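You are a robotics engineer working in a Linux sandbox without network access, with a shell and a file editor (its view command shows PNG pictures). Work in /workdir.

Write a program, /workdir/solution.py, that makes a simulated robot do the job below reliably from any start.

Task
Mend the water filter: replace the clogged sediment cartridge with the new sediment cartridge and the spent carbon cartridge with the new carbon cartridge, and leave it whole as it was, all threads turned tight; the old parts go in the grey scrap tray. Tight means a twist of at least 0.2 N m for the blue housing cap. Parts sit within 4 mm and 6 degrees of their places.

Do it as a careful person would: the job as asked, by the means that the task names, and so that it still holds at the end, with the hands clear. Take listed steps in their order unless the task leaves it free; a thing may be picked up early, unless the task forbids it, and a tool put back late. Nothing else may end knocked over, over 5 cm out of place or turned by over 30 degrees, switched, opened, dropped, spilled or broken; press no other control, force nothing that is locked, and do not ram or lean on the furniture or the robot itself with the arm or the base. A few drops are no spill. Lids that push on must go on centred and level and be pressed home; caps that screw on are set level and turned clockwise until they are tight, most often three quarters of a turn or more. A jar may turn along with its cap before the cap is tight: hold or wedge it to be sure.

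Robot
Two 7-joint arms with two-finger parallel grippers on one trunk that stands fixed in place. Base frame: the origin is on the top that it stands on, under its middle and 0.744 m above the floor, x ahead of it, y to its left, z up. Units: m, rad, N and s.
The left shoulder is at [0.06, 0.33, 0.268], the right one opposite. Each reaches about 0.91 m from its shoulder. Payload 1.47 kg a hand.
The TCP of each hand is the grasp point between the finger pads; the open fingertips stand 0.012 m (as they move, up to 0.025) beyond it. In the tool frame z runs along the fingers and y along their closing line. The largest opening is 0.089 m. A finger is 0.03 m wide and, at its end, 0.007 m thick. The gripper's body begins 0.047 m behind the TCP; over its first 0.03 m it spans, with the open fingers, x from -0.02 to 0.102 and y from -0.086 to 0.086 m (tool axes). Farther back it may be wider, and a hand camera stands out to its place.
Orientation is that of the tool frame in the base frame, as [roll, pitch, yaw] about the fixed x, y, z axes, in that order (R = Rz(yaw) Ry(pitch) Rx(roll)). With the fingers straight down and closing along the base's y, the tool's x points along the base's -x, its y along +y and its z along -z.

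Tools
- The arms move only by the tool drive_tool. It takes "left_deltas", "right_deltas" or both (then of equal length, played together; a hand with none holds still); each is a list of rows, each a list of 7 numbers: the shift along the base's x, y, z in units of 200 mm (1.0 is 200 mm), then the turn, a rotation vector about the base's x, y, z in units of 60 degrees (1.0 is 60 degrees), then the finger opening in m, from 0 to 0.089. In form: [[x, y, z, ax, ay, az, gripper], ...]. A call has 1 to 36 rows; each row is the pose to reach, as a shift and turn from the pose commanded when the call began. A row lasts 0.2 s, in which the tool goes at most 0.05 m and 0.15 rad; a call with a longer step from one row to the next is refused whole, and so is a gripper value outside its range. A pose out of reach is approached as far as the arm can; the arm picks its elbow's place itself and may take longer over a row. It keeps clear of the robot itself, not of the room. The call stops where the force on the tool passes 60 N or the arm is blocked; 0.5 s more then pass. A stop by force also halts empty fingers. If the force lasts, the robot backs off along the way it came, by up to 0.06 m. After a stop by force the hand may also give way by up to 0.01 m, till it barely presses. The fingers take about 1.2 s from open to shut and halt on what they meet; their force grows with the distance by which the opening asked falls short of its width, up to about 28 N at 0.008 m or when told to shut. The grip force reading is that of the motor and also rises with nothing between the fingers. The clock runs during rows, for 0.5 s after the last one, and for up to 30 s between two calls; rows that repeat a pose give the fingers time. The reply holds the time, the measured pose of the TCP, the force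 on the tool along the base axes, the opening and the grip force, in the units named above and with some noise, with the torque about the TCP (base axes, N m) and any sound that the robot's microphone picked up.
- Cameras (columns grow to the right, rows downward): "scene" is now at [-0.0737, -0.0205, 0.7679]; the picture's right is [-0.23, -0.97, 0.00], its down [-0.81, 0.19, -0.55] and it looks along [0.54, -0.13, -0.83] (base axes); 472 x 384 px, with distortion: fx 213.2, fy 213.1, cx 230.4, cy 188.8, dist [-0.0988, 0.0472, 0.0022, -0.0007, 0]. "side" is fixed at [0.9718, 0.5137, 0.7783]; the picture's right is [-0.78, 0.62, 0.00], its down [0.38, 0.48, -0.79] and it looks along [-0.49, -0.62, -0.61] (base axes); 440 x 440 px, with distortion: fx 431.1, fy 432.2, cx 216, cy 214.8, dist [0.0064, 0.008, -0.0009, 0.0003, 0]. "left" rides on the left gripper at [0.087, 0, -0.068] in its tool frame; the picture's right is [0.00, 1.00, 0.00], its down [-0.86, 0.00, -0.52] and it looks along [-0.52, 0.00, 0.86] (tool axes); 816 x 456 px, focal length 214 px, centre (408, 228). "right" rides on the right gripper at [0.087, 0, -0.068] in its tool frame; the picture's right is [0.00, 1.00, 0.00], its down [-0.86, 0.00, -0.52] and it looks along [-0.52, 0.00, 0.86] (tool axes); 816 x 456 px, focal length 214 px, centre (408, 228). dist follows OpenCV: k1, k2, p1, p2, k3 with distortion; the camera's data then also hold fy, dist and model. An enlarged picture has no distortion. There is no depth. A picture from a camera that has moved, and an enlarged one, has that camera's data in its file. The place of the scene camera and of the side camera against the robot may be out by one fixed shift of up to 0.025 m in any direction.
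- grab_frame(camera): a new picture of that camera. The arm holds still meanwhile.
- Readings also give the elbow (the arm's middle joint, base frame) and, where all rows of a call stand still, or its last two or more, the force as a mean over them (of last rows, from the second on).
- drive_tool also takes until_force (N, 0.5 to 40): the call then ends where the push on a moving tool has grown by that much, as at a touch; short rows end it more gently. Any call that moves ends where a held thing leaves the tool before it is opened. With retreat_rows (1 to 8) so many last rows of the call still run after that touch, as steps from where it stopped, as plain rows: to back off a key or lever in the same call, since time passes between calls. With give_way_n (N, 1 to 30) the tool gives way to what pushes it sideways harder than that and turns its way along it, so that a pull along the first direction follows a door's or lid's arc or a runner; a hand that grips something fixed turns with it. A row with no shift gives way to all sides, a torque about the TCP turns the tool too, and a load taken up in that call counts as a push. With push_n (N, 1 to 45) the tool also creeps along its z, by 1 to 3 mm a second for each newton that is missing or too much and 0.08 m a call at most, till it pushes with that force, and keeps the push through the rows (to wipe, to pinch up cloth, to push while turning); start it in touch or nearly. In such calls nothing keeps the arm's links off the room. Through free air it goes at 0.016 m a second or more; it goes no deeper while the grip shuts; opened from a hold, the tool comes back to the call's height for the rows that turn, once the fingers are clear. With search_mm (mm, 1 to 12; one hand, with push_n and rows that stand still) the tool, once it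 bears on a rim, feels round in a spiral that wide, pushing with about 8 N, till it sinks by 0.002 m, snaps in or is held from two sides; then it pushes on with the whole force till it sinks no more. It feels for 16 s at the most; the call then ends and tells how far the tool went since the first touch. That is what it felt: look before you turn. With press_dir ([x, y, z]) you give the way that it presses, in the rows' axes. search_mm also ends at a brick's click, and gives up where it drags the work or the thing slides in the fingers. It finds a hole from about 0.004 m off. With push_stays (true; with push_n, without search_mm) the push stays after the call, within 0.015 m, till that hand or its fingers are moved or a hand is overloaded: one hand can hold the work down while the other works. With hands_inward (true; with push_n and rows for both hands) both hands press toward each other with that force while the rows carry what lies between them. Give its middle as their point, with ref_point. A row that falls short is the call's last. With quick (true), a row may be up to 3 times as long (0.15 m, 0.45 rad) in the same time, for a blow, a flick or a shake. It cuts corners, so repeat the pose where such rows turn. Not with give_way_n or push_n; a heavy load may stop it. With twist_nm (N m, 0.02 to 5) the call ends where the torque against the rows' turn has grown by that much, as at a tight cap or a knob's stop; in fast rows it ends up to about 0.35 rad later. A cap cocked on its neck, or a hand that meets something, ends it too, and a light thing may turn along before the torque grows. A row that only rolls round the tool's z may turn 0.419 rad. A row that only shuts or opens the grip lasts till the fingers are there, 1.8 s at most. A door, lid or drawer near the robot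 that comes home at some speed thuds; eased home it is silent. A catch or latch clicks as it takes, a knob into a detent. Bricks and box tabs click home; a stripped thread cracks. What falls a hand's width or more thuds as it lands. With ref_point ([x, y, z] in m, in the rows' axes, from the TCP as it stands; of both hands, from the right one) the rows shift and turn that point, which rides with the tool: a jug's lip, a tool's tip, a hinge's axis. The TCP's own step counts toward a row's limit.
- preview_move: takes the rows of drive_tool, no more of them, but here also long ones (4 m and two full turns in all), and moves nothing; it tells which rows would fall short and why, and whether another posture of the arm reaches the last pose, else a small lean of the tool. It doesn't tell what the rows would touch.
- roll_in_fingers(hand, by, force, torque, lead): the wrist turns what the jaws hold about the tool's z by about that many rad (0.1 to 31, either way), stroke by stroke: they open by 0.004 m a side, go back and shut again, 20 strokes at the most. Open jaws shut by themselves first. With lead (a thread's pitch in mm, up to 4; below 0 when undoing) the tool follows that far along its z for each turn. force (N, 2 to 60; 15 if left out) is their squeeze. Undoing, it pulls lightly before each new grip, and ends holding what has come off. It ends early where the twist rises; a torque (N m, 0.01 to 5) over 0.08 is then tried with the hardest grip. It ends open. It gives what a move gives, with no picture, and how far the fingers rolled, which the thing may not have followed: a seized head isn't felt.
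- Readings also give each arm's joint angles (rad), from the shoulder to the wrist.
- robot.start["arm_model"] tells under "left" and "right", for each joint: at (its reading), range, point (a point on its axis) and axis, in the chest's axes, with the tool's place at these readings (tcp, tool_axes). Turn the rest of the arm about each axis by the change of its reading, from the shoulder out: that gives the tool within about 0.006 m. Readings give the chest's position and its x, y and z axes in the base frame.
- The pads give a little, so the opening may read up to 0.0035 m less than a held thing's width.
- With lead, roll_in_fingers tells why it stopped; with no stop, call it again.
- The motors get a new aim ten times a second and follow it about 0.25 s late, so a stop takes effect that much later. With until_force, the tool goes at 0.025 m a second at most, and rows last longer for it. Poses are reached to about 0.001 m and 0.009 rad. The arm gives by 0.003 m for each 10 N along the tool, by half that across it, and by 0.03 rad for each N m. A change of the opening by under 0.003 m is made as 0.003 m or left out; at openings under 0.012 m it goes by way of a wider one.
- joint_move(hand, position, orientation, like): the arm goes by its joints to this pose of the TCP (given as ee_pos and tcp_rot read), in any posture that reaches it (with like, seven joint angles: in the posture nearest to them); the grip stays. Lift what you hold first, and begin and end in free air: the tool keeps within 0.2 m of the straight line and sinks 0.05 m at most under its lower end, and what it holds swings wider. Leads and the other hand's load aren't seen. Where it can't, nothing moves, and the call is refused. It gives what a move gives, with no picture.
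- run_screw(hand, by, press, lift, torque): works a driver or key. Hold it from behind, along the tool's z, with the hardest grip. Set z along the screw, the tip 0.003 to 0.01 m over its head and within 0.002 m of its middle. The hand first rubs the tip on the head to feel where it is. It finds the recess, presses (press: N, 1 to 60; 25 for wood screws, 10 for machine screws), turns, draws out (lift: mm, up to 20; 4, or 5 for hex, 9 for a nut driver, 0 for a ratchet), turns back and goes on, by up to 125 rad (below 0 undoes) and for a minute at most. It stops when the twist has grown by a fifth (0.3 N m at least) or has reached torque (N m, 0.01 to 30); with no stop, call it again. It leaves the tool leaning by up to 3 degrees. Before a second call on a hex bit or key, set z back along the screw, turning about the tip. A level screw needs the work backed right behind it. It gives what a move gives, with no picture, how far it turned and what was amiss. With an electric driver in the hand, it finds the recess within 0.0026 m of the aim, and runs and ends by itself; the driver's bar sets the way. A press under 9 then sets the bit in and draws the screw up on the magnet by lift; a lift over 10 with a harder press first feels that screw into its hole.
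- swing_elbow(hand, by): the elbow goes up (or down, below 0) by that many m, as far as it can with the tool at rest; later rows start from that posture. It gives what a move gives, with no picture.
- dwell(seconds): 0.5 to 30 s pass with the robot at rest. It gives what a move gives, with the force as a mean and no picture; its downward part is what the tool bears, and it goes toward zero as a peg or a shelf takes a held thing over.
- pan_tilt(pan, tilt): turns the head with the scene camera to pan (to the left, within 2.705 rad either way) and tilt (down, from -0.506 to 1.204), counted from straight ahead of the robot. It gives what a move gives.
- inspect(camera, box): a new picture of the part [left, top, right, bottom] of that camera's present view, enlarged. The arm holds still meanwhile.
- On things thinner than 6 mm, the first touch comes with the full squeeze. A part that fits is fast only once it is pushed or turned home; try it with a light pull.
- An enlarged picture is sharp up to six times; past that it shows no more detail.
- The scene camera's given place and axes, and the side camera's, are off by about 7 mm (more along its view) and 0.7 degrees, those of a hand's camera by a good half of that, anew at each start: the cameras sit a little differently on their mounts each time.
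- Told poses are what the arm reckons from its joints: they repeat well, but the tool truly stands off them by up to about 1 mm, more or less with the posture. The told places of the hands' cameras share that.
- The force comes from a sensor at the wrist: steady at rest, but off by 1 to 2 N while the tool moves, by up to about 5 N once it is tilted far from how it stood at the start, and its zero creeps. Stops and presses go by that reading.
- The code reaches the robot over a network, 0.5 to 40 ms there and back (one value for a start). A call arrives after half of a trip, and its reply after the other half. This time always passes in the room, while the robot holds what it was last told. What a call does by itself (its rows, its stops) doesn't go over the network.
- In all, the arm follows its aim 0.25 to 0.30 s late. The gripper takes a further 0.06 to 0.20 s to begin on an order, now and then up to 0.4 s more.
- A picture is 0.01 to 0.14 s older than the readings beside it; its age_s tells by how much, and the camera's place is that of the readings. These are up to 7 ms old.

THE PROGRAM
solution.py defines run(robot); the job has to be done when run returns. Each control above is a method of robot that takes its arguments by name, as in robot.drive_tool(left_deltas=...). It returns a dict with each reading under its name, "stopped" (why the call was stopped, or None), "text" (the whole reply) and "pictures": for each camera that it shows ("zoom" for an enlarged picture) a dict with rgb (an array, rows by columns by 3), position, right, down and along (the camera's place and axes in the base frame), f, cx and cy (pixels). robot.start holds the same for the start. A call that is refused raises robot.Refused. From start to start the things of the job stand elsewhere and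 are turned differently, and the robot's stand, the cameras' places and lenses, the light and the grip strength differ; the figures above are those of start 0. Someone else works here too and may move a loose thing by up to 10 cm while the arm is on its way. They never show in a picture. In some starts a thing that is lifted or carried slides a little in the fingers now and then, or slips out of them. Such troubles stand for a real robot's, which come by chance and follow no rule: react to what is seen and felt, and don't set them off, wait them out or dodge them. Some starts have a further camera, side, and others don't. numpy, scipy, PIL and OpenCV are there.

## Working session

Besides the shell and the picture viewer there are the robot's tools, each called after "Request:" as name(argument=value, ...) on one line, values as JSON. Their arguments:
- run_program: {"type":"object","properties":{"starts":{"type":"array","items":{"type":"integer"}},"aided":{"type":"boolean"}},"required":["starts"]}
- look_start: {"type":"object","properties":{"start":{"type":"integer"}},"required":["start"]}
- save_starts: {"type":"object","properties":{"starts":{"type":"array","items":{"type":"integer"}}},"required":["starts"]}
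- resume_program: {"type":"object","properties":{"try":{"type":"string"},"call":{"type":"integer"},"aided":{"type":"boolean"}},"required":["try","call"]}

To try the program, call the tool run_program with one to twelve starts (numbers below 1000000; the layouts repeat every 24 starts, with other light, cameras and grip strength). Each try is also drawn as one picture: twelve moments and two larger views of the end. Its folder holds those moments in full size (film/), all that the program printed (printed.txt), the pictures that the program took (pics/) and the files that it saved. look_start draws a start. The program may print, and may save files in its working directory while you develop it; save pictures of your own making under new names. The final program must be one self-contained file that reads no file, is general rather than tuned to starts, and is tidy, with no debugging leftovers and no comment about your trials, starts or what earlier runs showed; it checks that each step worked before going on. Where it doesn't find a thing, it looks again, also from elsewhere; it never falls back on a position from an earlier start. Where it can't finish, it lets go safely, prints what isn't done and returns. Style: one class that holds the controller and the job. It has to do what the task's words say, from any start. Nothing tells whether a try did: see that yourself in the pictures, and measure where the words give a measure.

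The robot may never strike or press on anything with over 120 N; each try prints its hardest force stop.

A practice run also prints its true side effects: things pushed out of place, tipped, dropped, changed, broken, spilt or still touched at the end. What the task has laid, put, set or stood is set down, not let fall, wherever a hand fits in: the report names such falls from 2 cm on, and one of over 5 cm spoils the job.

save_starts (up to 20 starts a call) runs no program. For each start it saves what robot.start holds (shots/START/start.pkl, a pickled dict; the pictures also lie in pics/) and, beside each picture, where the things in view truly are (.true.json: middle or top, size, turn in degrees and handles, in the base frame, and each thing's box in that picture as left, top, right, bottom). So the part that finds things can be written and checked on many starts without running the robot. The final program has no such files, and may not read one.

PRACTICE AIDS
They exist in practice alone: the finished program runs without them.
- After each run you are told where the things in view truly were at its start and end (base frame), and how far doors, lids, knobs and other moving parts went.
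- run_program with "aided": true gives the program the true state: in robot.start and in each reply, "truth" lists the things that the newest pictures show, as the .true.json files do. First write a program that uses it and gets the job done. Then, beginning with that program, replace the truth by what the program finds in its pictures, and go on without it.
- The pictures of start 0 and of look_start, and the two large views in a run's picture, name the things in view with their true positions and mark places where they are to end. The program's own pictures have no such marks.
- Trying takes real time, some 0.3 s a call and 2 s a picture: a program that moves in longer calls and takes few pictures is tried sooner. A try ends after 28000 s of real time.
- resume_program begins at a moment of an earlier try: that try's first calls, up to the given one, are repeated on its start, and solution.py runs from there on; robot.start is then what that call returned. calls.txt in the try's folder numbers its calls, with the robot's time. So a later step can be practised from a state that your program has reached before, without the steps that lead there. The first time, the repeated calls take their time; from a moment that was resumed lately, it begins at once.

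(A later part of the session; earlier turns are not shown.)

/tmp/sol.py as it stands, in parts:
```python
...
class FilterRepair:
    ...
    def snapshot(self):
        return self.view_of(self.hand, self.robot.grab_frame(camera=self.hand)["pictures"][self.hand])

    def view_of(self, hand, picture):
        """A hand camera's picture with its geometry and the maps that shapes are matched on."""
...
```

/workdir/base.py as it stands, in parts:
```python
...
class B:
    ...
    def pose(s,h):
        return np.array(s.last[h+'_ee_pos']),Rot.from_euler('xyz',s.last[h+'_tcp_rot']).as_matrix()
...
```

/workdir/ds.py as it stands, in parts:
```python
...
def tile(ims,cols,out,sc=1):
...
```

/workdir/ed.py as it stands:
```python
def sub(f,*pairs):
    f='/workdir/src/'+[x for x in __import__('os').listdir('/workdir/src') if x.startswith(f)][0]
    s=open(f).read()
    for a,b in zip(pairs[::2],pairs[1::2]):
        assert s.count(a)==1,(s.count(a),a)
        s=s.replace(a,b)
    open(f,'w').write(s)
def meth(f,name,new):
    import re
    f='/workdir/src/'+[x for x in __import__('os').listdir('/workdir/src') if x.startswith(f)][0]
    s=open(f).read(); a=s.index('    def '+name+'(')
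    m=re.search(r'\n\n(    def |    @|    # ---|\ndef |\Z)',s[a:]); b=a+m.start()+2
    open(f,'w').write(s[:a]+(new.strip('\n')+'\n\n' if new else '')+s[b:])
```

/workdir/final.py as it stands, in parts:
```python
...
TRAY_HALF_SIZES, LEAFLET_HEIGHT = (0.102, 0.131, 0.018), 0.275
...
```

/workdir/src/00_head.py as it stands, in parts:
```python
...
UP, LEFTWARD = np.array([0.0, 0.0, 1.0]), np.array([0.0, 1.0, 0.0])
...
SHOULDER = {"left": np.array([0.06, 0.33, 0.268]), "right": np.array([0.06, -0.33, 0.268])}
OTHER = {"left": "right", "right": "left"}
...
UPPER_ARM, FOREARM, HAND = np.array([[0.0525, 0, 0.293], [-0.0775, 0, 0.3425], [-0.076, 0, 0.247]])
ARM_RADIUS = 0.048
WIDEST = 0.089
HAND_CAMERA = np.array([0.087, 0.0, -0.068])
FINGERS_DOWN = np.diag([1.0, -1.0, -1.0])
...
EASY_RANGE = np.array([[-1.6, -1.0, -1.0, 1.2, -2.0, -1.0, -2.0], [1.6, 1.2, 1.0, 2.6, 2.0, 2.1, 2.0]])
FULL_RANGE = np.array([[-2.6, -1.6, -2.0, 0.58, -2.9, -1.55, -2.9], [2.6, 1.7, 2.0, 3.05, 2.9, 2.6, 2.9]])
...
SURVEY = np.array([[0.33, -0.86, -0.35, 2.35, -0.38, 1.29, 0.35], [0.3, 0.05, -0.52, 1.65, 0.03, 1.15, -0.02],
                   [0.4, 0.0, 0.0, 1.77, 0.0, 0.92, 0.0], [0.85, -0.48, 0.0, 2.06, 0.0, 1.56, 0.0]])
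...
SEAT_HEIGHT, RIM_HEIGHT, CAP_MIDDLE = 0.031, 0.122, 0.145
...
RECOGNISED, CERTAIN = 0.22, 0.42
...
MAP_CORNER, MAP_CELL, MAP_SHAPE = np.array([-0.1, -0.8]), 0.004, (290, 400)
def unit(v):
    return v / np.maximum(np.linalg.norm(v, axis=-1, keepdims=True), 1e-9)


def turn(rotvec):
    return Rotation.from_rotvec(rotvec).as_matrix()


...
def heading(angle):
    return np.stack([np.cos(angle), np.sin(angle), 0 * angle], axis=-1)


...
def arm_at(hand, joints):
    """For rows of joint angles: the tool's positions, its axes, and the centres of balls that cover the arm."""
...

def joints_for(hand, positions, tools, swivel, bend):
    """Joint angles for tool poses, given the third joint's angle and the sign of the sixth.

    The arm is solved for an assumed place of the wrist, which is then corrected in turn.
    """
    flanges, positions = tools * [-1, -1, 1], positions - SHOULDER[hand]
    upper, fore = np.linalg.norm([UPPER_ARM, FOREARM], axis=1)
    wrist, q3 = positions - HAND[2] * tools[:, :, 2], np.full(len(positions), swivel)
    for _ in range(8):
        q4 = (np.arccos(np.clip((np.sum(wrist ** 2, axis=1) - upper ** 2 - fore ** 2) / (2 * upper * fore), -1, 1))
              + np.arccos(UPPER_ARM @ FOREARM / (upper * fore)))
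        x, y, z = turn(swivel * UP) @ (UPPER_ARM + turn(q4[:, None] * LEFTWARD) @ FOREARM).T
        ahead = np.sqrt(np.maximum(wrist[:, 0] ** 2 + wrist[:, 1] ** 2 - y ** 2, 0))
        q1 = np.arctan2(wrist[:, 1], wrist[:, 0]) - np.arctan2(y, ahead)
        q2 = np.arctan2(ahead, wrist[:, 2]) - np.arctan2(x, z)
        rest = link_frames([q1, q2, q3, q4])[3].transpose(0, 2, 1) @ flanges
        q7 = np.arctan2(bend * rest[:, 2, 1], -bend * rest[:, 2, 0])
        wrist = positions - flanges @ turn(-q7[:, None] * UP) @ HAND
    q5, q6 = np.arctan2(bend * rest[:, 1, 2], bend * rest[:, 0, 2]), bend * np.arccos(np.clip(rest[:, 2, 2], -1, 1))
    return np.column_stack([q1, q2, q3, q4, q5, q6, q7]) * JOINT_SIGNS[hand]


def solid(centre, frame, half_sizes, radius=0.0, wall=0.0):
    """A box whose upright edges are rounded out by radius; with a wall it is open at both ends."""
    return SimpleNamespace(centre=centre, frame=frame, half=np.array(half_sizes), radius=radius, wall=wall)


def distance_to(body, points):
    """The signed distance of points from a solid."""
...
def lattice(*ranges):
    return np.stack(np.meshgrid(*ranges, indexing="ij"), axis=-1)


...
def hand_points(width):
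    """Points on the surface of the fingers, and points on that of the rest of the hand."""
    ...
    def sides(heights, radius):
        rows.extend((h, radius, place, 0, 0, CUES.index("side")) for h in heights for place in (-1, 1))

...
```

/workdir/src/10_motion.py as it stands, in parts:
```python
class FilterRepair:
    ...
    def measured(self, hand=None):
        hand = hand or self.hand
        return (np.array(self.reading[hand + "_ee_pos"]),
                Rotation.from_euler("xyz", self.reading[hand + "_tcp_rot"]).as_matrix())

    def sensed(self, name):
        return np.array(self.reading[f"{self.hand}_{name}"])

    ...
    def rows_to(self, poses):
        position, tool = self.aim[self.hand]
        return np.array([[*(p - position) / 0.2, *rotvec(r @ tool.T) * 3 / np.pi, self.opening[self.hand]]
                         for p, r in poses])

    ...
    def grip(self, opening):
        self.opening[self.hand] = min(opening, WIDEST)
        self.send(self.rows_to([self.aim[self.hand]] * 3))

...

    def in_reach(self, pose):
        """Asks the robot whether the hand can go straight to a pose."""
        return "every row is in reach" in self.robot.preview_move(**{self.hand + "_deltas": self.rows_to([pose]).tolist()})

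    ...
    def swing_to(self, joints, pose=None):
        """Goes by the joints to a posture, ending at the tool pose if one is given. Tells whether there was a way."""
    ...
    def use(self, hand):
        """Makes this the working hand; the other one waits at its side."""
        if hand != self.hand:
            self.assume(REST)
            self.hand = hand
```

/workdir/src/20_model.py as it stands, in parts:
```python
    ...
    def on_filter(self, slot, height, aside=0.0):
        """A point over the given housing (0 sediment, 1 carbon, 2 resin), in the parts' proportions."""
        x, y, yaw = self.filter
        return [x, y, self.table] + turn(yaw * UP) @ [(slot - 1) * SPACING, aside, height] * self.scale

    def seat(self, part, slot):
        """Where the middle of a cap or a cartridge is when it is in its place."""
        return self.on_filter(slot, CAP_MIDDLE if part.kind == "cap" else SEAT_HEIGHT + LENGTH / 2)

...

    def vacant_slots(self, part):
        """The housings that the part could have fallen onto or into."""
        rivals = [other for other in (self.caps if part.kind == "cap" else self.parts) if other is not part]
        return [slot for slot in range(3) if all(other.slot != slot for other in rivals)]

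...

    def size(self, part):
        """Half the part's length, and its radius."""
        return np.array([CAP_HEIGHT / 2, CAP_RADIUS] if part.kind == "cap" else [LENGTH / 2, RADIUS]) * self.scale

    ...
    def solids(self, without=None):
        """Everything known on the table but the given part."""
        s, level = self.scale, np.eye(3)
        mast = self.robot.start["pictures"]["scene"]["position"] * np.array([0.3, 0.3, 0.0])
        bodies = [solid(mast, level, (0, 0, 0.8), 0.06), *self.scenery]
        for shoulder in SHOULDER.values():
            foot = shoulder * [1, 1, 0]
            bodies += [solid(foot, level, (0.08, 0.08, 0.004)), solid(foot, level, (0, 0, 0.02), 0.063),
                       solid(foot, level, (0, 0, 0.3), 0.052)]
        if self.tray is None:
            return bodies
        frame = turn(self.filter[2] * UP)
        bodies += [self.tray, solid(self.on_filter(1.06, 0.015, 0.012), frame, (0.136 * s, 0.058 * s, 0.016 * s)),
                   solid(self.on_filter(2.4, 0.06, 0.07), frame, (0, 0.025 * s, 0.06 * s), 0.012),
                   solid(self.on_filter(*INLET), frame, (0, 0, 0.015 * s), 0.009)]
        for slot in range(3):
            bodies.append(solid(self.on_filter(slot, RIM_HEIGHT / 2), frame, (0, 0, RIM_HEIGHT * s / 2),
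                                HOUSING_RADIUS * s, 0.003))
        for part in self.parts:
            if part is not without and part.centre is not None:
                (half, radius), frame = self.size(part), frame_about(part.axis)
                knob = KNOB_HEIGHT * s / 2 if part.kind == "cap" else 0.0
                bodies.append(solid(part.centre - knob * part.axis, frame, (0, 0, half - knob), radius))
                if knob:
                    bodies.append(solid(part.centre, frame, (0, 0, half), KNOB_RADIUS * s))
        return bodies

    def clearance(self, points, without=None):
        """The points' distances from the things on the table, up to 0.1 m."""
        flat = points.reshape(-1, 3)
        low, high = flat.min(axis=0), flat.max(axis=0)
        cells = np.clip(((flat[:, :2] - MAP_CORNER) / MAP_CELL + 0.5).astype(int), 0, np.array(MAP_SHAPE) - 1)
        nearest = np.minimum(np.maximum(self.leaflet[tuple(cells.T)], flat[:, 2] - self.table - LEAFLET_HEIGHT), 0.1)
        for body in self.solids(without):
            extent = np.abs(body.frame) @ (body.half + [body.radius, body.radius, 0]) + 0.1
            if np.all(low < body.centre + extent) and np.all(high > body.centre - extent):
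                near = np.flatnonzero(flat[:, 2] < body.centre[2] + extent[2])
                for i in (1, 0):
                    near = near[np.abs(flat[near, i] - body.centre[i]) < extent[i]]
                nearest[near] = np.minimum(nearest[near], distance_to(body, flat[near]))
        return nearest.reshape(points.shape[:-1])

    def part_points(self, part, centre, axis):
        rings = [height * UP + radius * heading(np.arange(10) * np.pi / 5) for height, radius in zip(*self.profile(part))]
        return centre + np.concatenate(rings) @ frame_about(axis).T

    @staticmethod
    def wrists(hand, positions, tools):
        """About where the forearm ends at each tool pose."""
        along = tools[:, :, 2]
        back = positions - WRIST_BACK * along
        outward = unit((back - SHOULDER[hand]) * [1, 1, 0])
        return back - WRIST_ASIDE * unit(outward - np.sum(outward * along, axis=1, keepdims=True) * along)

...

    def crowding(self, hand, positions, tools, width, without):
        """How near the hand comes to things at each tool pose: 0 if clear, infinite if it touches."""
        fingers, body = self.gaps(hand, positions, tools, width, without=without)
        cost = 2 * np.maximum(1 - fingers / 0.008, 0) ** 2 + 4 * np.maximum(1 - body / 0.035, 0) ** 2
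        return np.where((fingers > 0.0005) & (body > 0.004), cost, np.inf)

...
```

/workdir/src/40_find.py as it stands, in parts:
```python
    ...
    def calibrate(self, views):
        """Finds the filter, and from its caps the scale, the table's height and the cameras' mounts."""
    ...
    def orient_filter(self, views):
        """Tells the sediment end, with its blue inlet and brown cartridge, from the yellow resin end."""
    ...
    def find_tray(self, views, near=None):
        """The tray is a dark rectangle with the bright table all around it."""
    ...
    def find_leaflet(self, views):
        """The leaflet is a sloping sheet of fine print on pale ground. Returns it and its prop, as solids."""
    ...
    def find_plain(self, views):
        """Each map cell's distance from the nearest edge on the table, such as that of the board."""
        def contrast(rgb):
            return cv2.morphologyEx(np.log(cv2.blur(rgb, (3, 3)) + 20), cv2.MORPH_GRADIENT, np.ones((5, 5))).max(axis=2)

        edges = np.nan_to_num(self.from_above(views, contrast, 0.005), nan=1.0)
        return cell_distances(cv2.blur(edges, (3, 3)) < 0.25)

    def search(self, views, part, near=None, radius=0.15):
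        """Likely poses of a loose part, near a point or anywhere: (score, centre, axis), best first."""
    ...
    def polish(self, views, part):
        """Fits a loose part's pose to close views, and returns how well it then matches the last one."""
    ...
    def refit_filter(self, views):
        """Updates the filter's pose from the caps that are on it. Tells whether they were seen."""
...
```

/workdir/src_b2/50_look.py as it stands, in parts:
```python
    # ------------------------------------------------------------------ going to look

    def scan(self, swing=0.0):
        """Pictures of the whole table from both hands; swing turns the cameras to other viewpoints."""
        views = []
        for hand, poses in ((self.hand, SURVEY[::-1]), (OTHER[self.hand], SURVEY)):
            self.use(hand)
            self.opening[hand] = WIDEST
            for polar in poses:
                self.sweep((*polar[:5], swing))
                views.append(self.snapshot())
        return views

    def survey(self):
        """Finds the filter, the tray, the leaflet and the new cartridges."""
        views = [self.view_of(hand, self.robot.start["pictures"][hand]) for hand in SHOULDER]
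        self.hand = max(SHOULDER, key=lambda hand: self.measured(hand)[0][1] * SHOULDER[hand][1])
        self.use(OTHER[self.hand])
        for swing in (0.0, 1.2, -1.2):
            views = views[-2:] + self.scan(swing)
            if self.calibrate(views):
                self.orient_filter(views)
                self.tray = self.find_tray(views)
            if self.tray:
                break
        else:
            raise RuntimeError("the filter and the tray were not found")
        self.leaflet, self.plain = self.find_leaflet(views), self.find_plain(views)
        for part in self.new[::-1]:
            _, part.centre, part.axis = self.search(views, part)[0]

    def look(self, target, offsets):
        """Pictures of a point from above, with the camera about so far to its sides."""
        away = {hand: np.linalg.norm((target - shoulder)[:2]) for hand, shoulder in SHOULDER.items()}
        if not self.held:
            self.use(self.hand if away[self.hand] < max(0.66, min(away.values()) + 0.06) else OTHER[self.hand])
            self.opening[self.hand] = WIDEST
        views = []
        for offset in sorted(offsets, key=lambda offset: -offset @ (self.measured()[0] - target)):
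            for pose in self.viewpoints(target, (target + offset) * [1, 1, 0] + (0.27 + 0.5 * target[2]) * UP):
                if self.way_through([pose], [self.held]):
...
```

```bash
cd /workdir && cat ed.py rp.py h.py lg.sh t7.py; ls; ls runs | tail -20
```

```text
def sub(f,*pairs):
    f='/workdir/src/'+[x for x in __import__('os').listdir('/workdir/src') if x.startswith(f)][0]
    s=open(f).read()
    for a,b in zip(pairs[::2],pairs[1::2]):
        assert s.count(a)==1,(s.count(a),a)
        s=s.replace(a,b)
    open(f,'w').write(s)
def meth(f,name,new):
    import re
    f='/workdir/src/'+[x for x in __import__('os').listdir('/workdir/src') if x.startswith(f)][0]
    s=open(f).read(); a=s.index('    def '+name+'(')
    m=re.search(r'\n\n(    def |    @|    # ---|\ndef |\Z)',s[a:]); b=a+m.start()+2
    open(f,'w').write(s[:a]+(new.strip('\n')+'\n\n' if new else '')+s[b:])
from h import *
def run_of(s,r=None):
    d=sorted(glob.glob(f'runs/{r or "*"}_start{s}'))[-1]
    V,M=pickle.load(open(d+'/data.pkl','rb'))
    return {v['n']:v for v in V},M
def rgb(v):
    if 'rgb' not in v['pic']: v['pic']['rgb']=cv2.imdecode(v['pic']['png'],1)
    return v['pic']['rgb']
def job(V,M,n):
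    m=mk(); v=V[n]; rgb(v)
    for k,x in {**pickle.loads(v['job']),**M}.items(): setattr(m,k,x)
    m.caps,m.new,m.old=m.parts[:3],m.parts[3:5],m.parts[5:]
    m.reading=v['state']; m.aim={h:m.measured(h) for h in SHOULDER}
    return m
def view(m,V,n):
    v=V[n]; rgb(v); r=m.reading; m.reading=v['state']; o=m.view_of(v['hand'],v['pic']); m.reading=r; return o
def lab(im,t):
    im=im.copy(); cv2.putText(im,str(t),(4,18),0,0.6,(255,255,0),2); return im
if __name__=='__main__':
    s=sys.argv[1]; V,M=run_of(*s.split('@'))
    tile([lab(rgb(V[int(n)]),n) for n in sys.argv[4:]],int(sys.argv[2]),'v/a.png',float(sys.argv[3]))
def sv(s):
    if '@' in s:
        V,M=run_of(*s.split('@')); ns=sorted(V); m=job(V,{},ns[8]); return m,[view(m,V,n) for n in ns[:8]]
    V,T=load(s); m=mk(); m.table=-0.005; return m,views(m,V,'survey')
import time,sys,glob,os
from ds import *
np.set_printoptions(linewidth=200,suppress=True)
open('/tmp/sol.py','w').write(''.join(open(f).read() for f in sorted(glob.glob('src/*.py'))))
sys.path.insert(0,'/tmp')
from sol import *
ST=pickle.load(open('shots/0/start.pkl','rb'))
def mk(): return FilterRepair(SimpleNamespace(start=ST))
def views(m,V,tag,hand=None):
    o=[]
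    for v in V:
        if v['tag']==tag and hand in(None,v['hand']):
            m.reading=v['state']; o.append(m.view_of(v['hand'],v['pic']))
    return o
def draw(m,v,parts,z=1):
    im=np.clip(v.rgb*(0.6+0.4*v.free[...,None]),0,255).astype(np.uint8); im=cv2.resize(im,None,fx=z,fy=z,interpolation=cv2.INTER_CUBIC)
    for k,c,a in parts:
        p,n,s=m.outline(v,k,c[None],a[None])
        for q,ok,cue in zip(p[0],s[0],m.shapes[k][5]):
            if ok and cue<2: cv2.circle(im,(int(round((q[0]+.5)*z-.5)),int(round((q[1]+.5)*z-.5))),1,(255,0,0),-1)
    return im
#!/bin/bash
# lg.sh START : high level log of latest run of that start
d=$(ls -d /workdir/runs/*_start$1 | tail -1); grep -v "^ *#[0-9]* \. " $d/log.txt | grep -v 'pic $' | sed -E 's/ +/ /2g; s/ cartridge//g; s/ housing.s//g; s/([^0-9])0\./\1./g' | cut -c1-${2:-200}
from h import *
ims=[]
for s in ALL:
    V,T=load(s); m=mk(); t=time.time(); vs=views(m,V,'survey')
    ok=m.calibrate(vs); ev=m.orient_filter(vs)
    print(s,ok,'ev',np.round(ev,2),'sed err',np.round((m.old[0].centre-T['clogged sediment cartridge']['centre'])*1e3,1),end=' ')
    m.tray=m.find_tray(vs); m.leaflet=m.find_leaflet(vs); m.plain=m.find_plain(vs)
    print('tray',np.round((m.tray.centre-T['filter scrap']['top'])*1e3)[:2],round((np.degrees(rotvec(m.tray.frame)[2])-T['filter scrap']['yaw']+45)%90-45),'t%.1f'%(time.time()-t))
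    for p in m.new[::-1]:
        t=time.time(); F=m.search(vs,p); tc=np.array(T[p.name]['centre'])
        print('   ',p.name[4:7],' '.join('%.2f(%d)'%(f[0],np.linalg.norm(f[1]-tc)*1e3) for f in F[:5]),'t%.1f'%(time.time()-t),end=' | ')
        cv=views(m,V,p.name[4:7]); t=time.time(); F=m.search(cv,p,tc+[.03,.02,0]); p.centre,p.axis=F[0][1:]
        q=m.polish(cv,p)
        print(' '.join('%.2f(%d)'%(f[0],np.linalg.norm(f[1]-tc)*1e3) for f in [F[0]]+[f for f in F if np.linalg.norm(f[1]-F[0][1])>.015][:1]),'q%.2f'%q,np.round((p.centre-tc)*1e3,1),'tilt %d/%.1f'%(T[p.name]['tilt'],np.degrees(np.arccos(p.axis[2]))),'t%.1f'%(time.time()-t))
    im=np.dstack([np.nan_to_num(m.from_above(vs,lambda r:r[...,k].copy(),0.035)) for k in range(3)])
    c=m.clearance(m.map_points(0.034)); im[np.abs(c)<0.002]=(255,0,0)
    for sp,_ in m.free_spots(m.caps[0],['right'],m.caps[0].centre): cv2.circle(im,tuple(int(v) for v in((sp[:2]-MAP_CORNER)/MAP_CELL)[::-1]),2,(0,0,255),-1)
    ims.append(im[::-1,::-1].astype(np.uint8))
tile(ims,4,'v/a.png',1.1)
base.py
data
dev.py
ds.py
e1.py
ed.py
exp1.py
exp2.py
exp3.py
exp4.py
exp5.py
exp6.py
final.py
h.py
lg.sh
m2.py
mk.sh
mont.py
pics
rp.py
runs
shots
solution.py
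src
src_b1
src_b2
src_old
start0
t1.py
t10.py
t11.py
t12.py
t13.py
t14.py
t2.py
t3.py
t4.py
t5.py
t6.py
t7.py
t8.py
t9.py
tab.py
v
013_start8
014_start1
014_start19
014_start2
014_start4
014_start8
014_start9
015_start0
015_start1
015_start10
015_start11
015_start12
015_start19
015_start2
015_start3
015_start5
015_start6
015_start7
015_start9
016_start7
```

```bash
cd /workdir && cat t13.py; python3 t13.py 015 0.00015 | head -40; grep -n "def from_polar" -A14 src_b2/00_head.py; ./lg.sh 11 170 | grep -n "Trouble\|!!" | head -20; ls runs/015_start11
```

```text
import re,sys,glob,numpy as np
np.set_printoptions(precision=1,suppress=True)
for d in sorted(glob.glob(f'runs/{sys.argv[1]}_start*')):
    prev=None;caps=[];out=[]
    for l in open(d+'/log.txt'):
        for m in re.finditer(r'blue housing\[([-\d.]+), ([-\d.]+), ([-\d.]+)\]',l):
            c=np.array(m.groups(),float)
            if 0.12<c[2]<0.17: caps=[x for x in caps if np.linalg.norm(x-c[:2])>0.03]+[c[:2]]
        if '> unscrew' in l or '> screw' in l: out.append('|')
        m=re.search(r'#\d+ \. (\w) t\S+ p(\[.*?\]) psi(\S+) F(\[.*?\]).* w(\S+) g(\S+)',l)
        if not m: continue
        cur=(np.array(eval(m[2])),float(m[3]),np.array(eval(m[4])),float(m[6]))
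        if prev and cur[3]>20 and prev[3]>20 and abs(cur[1]-prev[1])>1.5 and np.linalg.norm(cur[0]-prev[0])<0.015:
            t=cur[1]-prev[1];R=np.array([[np.cos(t),-np.sin(t)],[np.sin(t),np.cos(t)]])
            k=float(sys.argv[2]); p1=(prev[0]+k*prev[2])[:2];p2=(cur[0]+k*cur[2])[:2]
            c=np.linalg.solve(np.eye(2)-R,p2-R@p1); tr=min(caps,key=lambda x:np.linalg.norm(x-c))
            out.append('%.1f,%.1f'%tuple((c-tr)*1000))
        prev=cur
    print(d[9:],' '.join(out))
start0 | 0.1,0.1 -0.0,0.0 -0.5,0.2 0.4,-0.9 | -0.4,-0.1 -0.3,-0.2 -0.3,-0.1 | -0.6,0.4 -0.7,0.4 -1.2,0.3 -1.5,-1.2 | -1.0,0.1 -0.8,0.6 -0.6,0.4
start1 | -0.4,-0.1 -0.8,-0.2 -0.5,-0.3 | -0.4,0.1 -0.4,-0.3 -0.4,-0.3 | 0.3,-0.3 -0.1,-0.4 | 0.0,0.2 0.3,0.0 0.0,-0.2
start10 | 0.4,-1.0 0.3,-1.0 -0.3,-0.9 | -0.9,-1.4 -0.5,-0.9 0.0,-1.3 | 0.2,-0.6 0.7,-0.5 -0.1,-0.1 | 0.5,-0.4 0.4,-0.1 0.7,-0.8
start11 | 0.5,0.3 0.6,-0.8
start12 | 0.2,0.1 0.1,-0.1 0.7,-1.4 | -0.5,-0.7 -0.5,-0.2 -0.3,-0.4 | -0.1,0.3 0.1,0.4 -0.9,-0.5 | 0.1,-0.1 0.2,0.1 0.1,0.4
start19 | -0.7,0.5 -0.8,0.3 -0.2,0.0 | -0.0,0.4 -0.0,0.9 0.1,0.4 | | 1.3,0.0 1.4,-0.0 0.9,-0.3 | 1.4,0.1 1.3,-0.2 1.1,0.2
start2 | 0.4,1.2 0.2,0.7 0.2,-0.6 | 2.0,-2.8 -0.5,0.1 -0.0,0.8 |
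start3 | 0.1,1.0 -0.3,0.7 -0.6,-2.9 0.2,-2.2
start5 | 0.5,-2.2 2.0,-0.2 | 3.9,2.6 4.6,1.8 | -0.4,-0.7 -0.3,-0.8 0.0,-0.9 | -0.2,-1.0 -0.2,-0.9 | |
start6 | -0.5,-0.0 -0.5,0.2 -1.2,2.6 | -1.0,0.4 -1.2,0.3 0.1,0.2 | -0.1,0.0 -0.2,-0.2 -0.2,-0.4 | -0.3,-0.1 -0.2,-0.3 0.7,-0.3
start7 | -0.0,0.6 0.0,0.4 0.8,-0.4
start9 | 0.7,-0.5 0.7,-0.6 0.6,-0.5 1.5,0.0 | 0.7,-1.7 0.8,-1.6 0.8,-1.8 | | | -0.1,1.7 -0.3,1.5 0.2,0.7 | 0.7,-0.7 1.3,-1.7 1.2,-1.3
104:def from_polar(hand, polar):
105-    """The tool position and axes for one or many rows of polar coordinates."""
106-    azimuth, distance, height, side, inward, roll = (polar[..., i:i + 1] for i in range(6))
107-    position = SHOULDER[hand] * [1, 1, 0] + distance * heading(azimuth[..., 0]) + height * UP
108-    lean = np.concatenate([side, inward, 0 * side], axis=-1)
109-    return position, turn(azimuth * UP) @ turn(lean) @ turn(roll * UP) @ FINGERS_DOWN
110-
111-
112-def solid(centre, frame, half_sizes, radius=0.0, wall=0.0):
113-    """A box whose upright edges are rounded out by radius; with a wall it is open at both ends."""
114-    return SimpleNamespace(centre=centre, frame=frame, half=np.array(half_sizes), radius=radius, wall=wall)
115-
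116-
117-def distance_to(body, points):
118-    """The signed distance of points from a solid."""
36:   !! pick: the clogged sediment slipped out of the fingers
37:Trouble: the clogged sediment slipped out of the fingers.
54:    !! set_down: the clogged sediment did not come to rest where it should
55:Trouble: the clogged sediment did not come to rest where it should.
60:  !! set_down: the clogged sediment did not come to rest where it should
61:Trouble: the clogged sediment did not come to rest where it should.
66:  !! set_down: the clogged sediment did not come to rest where it should
67:Trouble: the clogged sediment did not come to rest where it should.
107:  !! carry_to: the new sediment slipped out of the fingers
108:Trouble: the new sediment slipped out of the fingers.
121:   !! restand: no hand can grip the new sediment where it is
122:Trouble: no hand can grip the new sediment where it is.
140:   !! restand: no hand can grip the new sediment where it is
141:Trouble: no hand can grip the new sediment where it is.
165:   !! restand: no hand can grip the new sediment where it is
166:Trouble: no hand can grip the new sediment where it is.
193:   !! restand: no hand can grip the new sediment where it is
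194:Trouble: no hand can grip the new sediment where it is.
222:    !! pick: the fingers met something on the way to the new sediment
223:Trouble: the fingers met something on the way to the new sediment.
calls.txt
data.pkl
film
film.png
log.txt
pics
printed.txt
solution.py
```

```bash
cd /workdir && cat > /tmp/e.py <<'EOF'
import sys; sys.path.insert(0,'/workdir')
from ed import *
sub('00','''def joints_for(hand, positions, tools, swivel, bend):
    """Joint angles for tool poses, given the third joint's angle and the sign of the sixth.
''','''def joints_for(hand, positions, tools, q3, bend):
    """Joint angles for tool poses, given for each the third joint's angle and the sign of the sixth.
''',
'''    wrist, q3 = positions - HAND[2] * tools[:, :, 2], np.full(len(positions), swivel)
''','''    wrist, swivel = positions - HAND[2] * tools[:, :, 2], turn(q3[:, None] * UP)
''',
'''        x, y, z = turn(swivel * UP) @ (UPPER_ARM + turn(q4[:, None] * LEFTWARD) @ FOREARM).T
''','''        x, y, z = np.einsum("nij,nj->in", swivel, UPPER_ARM + turn(q4[:, None] * LEFTWARD) @ FOREARM)
''')
sub('20','''        low, high = flat.min(axis=0), flat.max(axis=0)
        cells = np.clip(((flat[:, :2] - MAP_CORNER) / MAP_CELL + 0.5).astype(int), 0, np.array(MAP_SHAPE) - 1)
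        nearest = np.minimum(np.maximum(self.leaflet[tuple(cells.T)], flat[:, 2] - self.table - LEAFLET_HEIGHT), 0.1)
''','''        low, high, nearest = flat.min(axis=0), flat.max(axis=0), np.full(len(flat), 0.1)
''','''                       solid(foot, level, (0, 0, 0.3), 0.052)]
''','''                       solid(foot, level, (0, 0, 0.3), 0.052),
                       solid(shoulder + 0.07 * LEFTWARD, level, (0, 0, ARM_RADIUS), ARM_RADIUS)]
''','''    @staticmethod
    def wrists(''','''    def wrists(''',
'''    def size(self, part):''','''    @staticmethod
    def upright(part):
        return part.axis[2] > (0.94 if part.kind == "cap" else 0.99)

    def size(self, part):''')
meth('20','wrists','')
meth('20','gaps','''
    def gaps(self, positions, tools, width, hold=None, without=None):
        """At each tool pose, the room left for the fingers, for the rest of the hand, and for the load."""
        def room(points):
            points = positions[:, None] + points @ tools.transpose(0, 2, 1)
            nearest = self.clearance(points, hold.part if hold else without)
            return np.minimum(nearest, points[..., 2] - self.table).min(axis=1)

        load = [self.part_points(hold.part, hold.centre, hold.axis)] if hold else []
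        return [room(points) for points in (*hand_points(width), *load)]

    def arm_room(self, balls):
        return self.clearance(balls).min(axis=1) - ARM_RADIUS
''')
meth('20','strain','''
    def postures(self, hand, tools, *stops):
        """The arm's postures for rows of tool axes, each to be taken through a row of every stop's positions.

        For each way to hold the elbow and the wrist, and for each row, returns the joint angles at the
        first stop and how awkward the posture is: 0 if easy, infinite if out of reach or in collision.
        """
        ways = lattice([0.0, -0.6, 0.6], [1.0, -1.0]).reshape(-1, 2)
        shape = (len(stops), len(ways), len(tools))
        positions = np.repeat(stops, len(ways), axis=0).reshape(-1, 3)
        q3, bend = np.tile(np.repeat(ways, len(tools), axis=0).T, len(stops))
        tools = np.tile(tools, (len(stops) * len(ways), 1, 1))
        joints = joints_for(hand, positions, tools, q3, bend)
        reached, _, balls = arm_at(hand, joints)
        beyond = np.maximum(np.max((joints[:, None] - EASY_RANGE) / (FULL_RANGE - EASY_RANGE), axis=1), 0)
        cost = (3 * np.sum(beyond ** 2, axis=1) + joints ** 2 @ [0, 0, 0.5, 0, 0.15, 0, 0.02] + 1 + tools[:, 2, 2]
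                + 2 * np.maximum(1 - np.abs(joints[:, 5]) / 0.4, 0) ** 2)
        for body in self.scenery:
            cost += 2 * np.clip((ARM_RADIUS + 0.01 - distance_to(body, balls[:, :2]).min(axis=1)) / 0.03, 0, 1)
        room = np.zeros(len(cost))
        possible = (np.linalg.norm(reached - positions, axis=1) < 0.006) & (beyond.max(axis=1) < 1)
        if possible.any():
            room[possible] = self.arm_room(balls[possible, 2:])
        cost = np.where(room > 0.006, cost + 4 * np.maximum(1 - room / 0.045, 0) ** 2, np.inf).reshape(shape)
        joints = joints.reshape(*shape, 7)
        return joints[0], np.where(np.ptp(joints, axis=0).max(axis=2) < 1.2, cost.max(axis=0), np.inf)
''')
sub('20','def crowding(self, hand, positions','def crowding(self, positions','self.gaps(hand, positions, tools, width, without=without)','self.gaps(positions, tools, width, without=without)')
sub('20','''    def vacant_slots(''','''    def pin_filter(self, slot, point):
        """Shifts the filter so that a housing's axis passes through a point."""
        offset = (point - self.on_filter(slot, 0)) * [1, 1, 0]
        self.filter = self.filter + offset
        for part in self.parts:
            if part.slot is not None:
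                part.centre = part.centre + offset

    def vacant_slots(''')
meth('10','travel','''
    def travel(self, position, tool, *later):
        """Goes to a tool pose, in a posture from which it can shift to later positions. Tells whether it could."""
        joints, costs = self.postures(self.hand, tool[None], *[stop[None] for stop in (position, *later)])
        costs = costs[:, 0] + 0.15 * np.abs(joints[:, 0] - self.sensed("joint angles")).sum(axis=1)
        return any(self.swing_to(joints[i, 0], (position, tool)) and self.in_reach([(stop, tool) for stop in later])
                   for i in np.argsort(costs)[:3] if np.isfinite(costs[i]))
''')
meth('10','in_reach','''
    def in_reach(self, poses):
        """Asks the robot whether the hand can go through the poses on straight lines."""
        rows = self.rows_to(poses).tolist()
        return not rows or "every row is in reach" in self.robot.preview_move(**{self.hand + "_deltas": rows})
''')
open('/workdir/src/50_look.py','w').write('''    # ------------------------------------------------------------------ going to look

    def open_view(self):
        if self.opening[self.hand] < WIDEST:
            self.grip(WIDEST)
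        return self.snapshot()

    def scan(self, swing=0.0):
        """Pictures of the whole table from both hands; swing rolls the cameras to other viewpoints."""
        views = []
        for hand, postures in ((self.hand, SURVEY[::-1]), (OTHER[self.hand], SURVEY)):
            self.use(hand)
            views += [self.open_view() for joints in postures if self.swing_to(joints + swing * np.eye(7)[6])]
        if len(views) < 3:
            raise RuntimeError("the hands' cameras cannot get a view of the table")
        return views

    def survey(self):
        """Finds the filter, the tray, the leaflet and the new cartridges."""
        views = [self.view_of(hand, self.robot.start["pictures"][hand]) for hand in SHOULDER]
        self.hand = max(SHOULDER, key=lambda hand: self.measured(hand)[0][1] * SHOULDER[hand][1])
        self.use(OTHER[self.hand])
        for swing in (0.0, 1.2, -1.2):
            views = views[-2:] + self.scan(swing)
            if self.calibrate(views):
                self.orient_filter(views)
                self.tray = self.find_tray(views)
            if self.tray:
                break
        else:
            raise RuntimeError("the filter and the tray were not found")
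        self.scenery, self.plain = self.find_leaflet(views), self.find_plain(views)
        for part in self.new[::-1]:
            _, part.centre, part.axis = self.search(views, part)[0]

    def look(self, target, offsets):
        """Pictures of a point from above, with the camera about so far to its sides; none if it cannot get two."""
        away = {hand: np.linalg.norm((target - shoulder)[:2]) for hand, shoulder in SHOULDER.items()}
        self.use(self.hand if away[self.hand] < max(0.66, min(away.values()) + 0.06) else OTHER[self.hand])
        views = []
        for offset in sorted(offsets, key=lambda offset: -offset @ (self.measured()[0] - target)):
            eye = (target + offset) * [1, 1, 0] + (0.27 + 0.5 * target[2]) * UP
            if any(self.travel(*pose) for pose in self.viewpoints(target, eye)):
                views.append(self.open_view())
        return views if len(views) > 1 else []

    def viewpoints(self, target, eye):
        """Tool poses that are clear, have the camera near the eye point and show the target, best first."""
        x, y, z = eye - SHOULDER[self.hand]
        swing, distance, height, lean, roll = np.hsplit(lattice(
            np.arctan2(y, x) + [0, -0.4, 0.4], np.hypot(x, y) - [0, 0.04, 0.08, 0.13, 0.2, -0.06, -0.12],
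            z + [0, 0.05, 0.12], [0, -0.4], np.linspace(-2.2, 2.2, 9)).reshape(-1, 5), 5)
        eyes = SHOULDER[self.hand] + distance * heading(swing[:, 0]) + height * UP
        tools = turn(swing * UP) @ turn(lean * LEFTWARD) @ turn(roll * UP) @ FINGERS_DOWN
        positions = eyes - tools @ HAND_CAMERA
        sight = np.einsum("ni,nij->nj", unit(target - eyes), tools)
        cost = (np.linalg.norm(eyes - eye, axis=1) / 0.06 + sight[:, 1] ** 2 + 30 * np.maximum(0.1 - positions[:, 0], 0)
                + 20 * np.maximum(np.abs(sight[:, 0] + 0.3) - 0.2, 0)
                + 50 * np.maximum(0.2 - np.linalg.norm((positions - SHOULDER[self.hand])[:, :2], axis=1), 0))
        positions, tools, eyes, cost = (a[np.argsort(cost)[:300]] for a in (positions, tools, eyes, cost))
        ray = target + np.linspace(0.25, 0.9, 8)[:, None, None] * (eyes - target)
        gaps = np.min(self.gaps(positions, tools, WIDEST), axis=0)
        cost += (self.postures(self.hand, tools, positions)[1].min(axis=0) + (np.maximum(0.045 - gaps, 0) / 0.01) ** 2
                 + 2 * (self.clearance(ray).min(axis=0) < 0.005))
        return [(positions[i], tools[i]) for i in np.argsort(cost)[[0, 1, 3, 6, 10, 16, 24, 36, 50]]]

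    def look_at_filter(self, slot):
        """Measures the filter's place anew from two sides. Returns the pictures."""
        for aside in (0.07, 0.1, 0.05):
            across = aside * heading(self.filter[2] + np.pi / 2)
            target = self.on_filter(0.5 + slot / 2, CAP_MIDDLE)
            views = self.look(target, [across, -across])
            if views and self.refit_filter(views):
                if np.linalg.norm(self.on_filter(0.5 + slot / 2, CAP_MIDDLE) - target) < 0.03:
                    return views
        raise RuntimeError("the filter was not found again")

    def look_at_tray(self):
        along = 0.07 * self.tray.frame[:, 1]
        views = self.look(self.tray.centre + 0.08 * UP, [along, -along])
        tray = views and self.find_tray(views, self.tray.centre) or self.find_tray(self.scan())
        if tray is None:
            raise RuntimeError("the tray was not found again")
        self.tray = tray

    def look_for(self, part, centre, axis):
        """Looks closely for a loose part about a pose. Returns its score and pose there, and the pictures."""
        for _ in range(3):
            part.centre, part.axis = centre, axis
            if abs(axis[2]) > 0.9:
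                side = 0.12 * unit(np.cross(UP, centre - SHOULDER[self.hand]))
                offsets = [side, -side]
            else:
                along = 0.17 * unit(axis * [1, 1, 0])
                side = 0.5 * np.cross(UP, along)
                offsets = [along, -along, max(side, -side, key=lambda side: self.clearance(centre + side, part))]
            views = self.look(centre, offsets)
            score, centre, axis = self.search(views, part, centre)[0] if views else (0.0, centre, axis)
            if score < RECOGNISED:
                break
            if np.linalg.norm(centre - part.centre) < 0.04 and abs(axis @ part.axis) > 0.8:
                return score, centre, axis, views
        return 0.0, part.centre, part.axis, None

    def locate(self, part):
        """Finds a loose part where it last was, or else anywhere on the table. Returns close pictures."""
        part.slot = None
        sightings = [self.look_for(part, part.centre, part.axis)]
        for swing, enough in ((0.0, CERTAIN), (1.2, RECOGNISED)):
            guesses = self.search(self.scan(swing), part)[:6] if sightings[0][0] < enough else []
            for score, centre, axis in guesses:
                seen = any(np.linalg.norm(centre - other[1]) < (0.1 if other[0] else 0.03) for other in sightings)
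                if score > 0.6 * RECOGNISED and sightings[0][0] < CERTAIN and not seen:
                    sightings.append(self.look_for(part, centre, axis))
                    sightings.sort(key=lambda sighting: -sighting[0])
        _, part.centre, part.axis, views = sightings[0]
        if not views:
            raise RuntimeError(f"the {part.name} is nowhere to be seen")
        self.polish(views, part)
        for slot in self.vacant_slots(part):
            top_offset = part.centre - self.seat(part, slot) + self.size(part)[0] * (part.axis - UP)
            if np.linalg.norm(top_offset / [0.012, 0.012, 0.018]) < 1:
                part.centre, part.axis, part.slot = self.seat(part, slot), UP, slot
        return views

''')
EOF
python3 /tmp/e.py; grep -n "preview" -A3 runs/016_start7/log.txt | head; cat runs/015_start11/printed.txt | tail -5
```

```text
ut of the fingers. | Trouble: the clogged sediment cartridge did not come to rest where it should. | Trouble: the clogged sediment cartridge did not come to rest where it should. | Trouble: the clogged sediment cartridge did not come to rest where it should. | Trouble: the new sediment cartridge slipped out of the fingers. | Trouble: no hand can grip the new sediment cartridge where it is. | Trouble: no hand can grip the new sediment cartridge where it is. | Trouble: no hand can grip the new sediment cartridge where it is. | Trouble: no hand can grip the new sediment cartridge where it is. | Trouble: the fingers met something on the way to the new sediment cartridge. | FAILED insert_new 0 |  sim 927.0 wall 1171
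```

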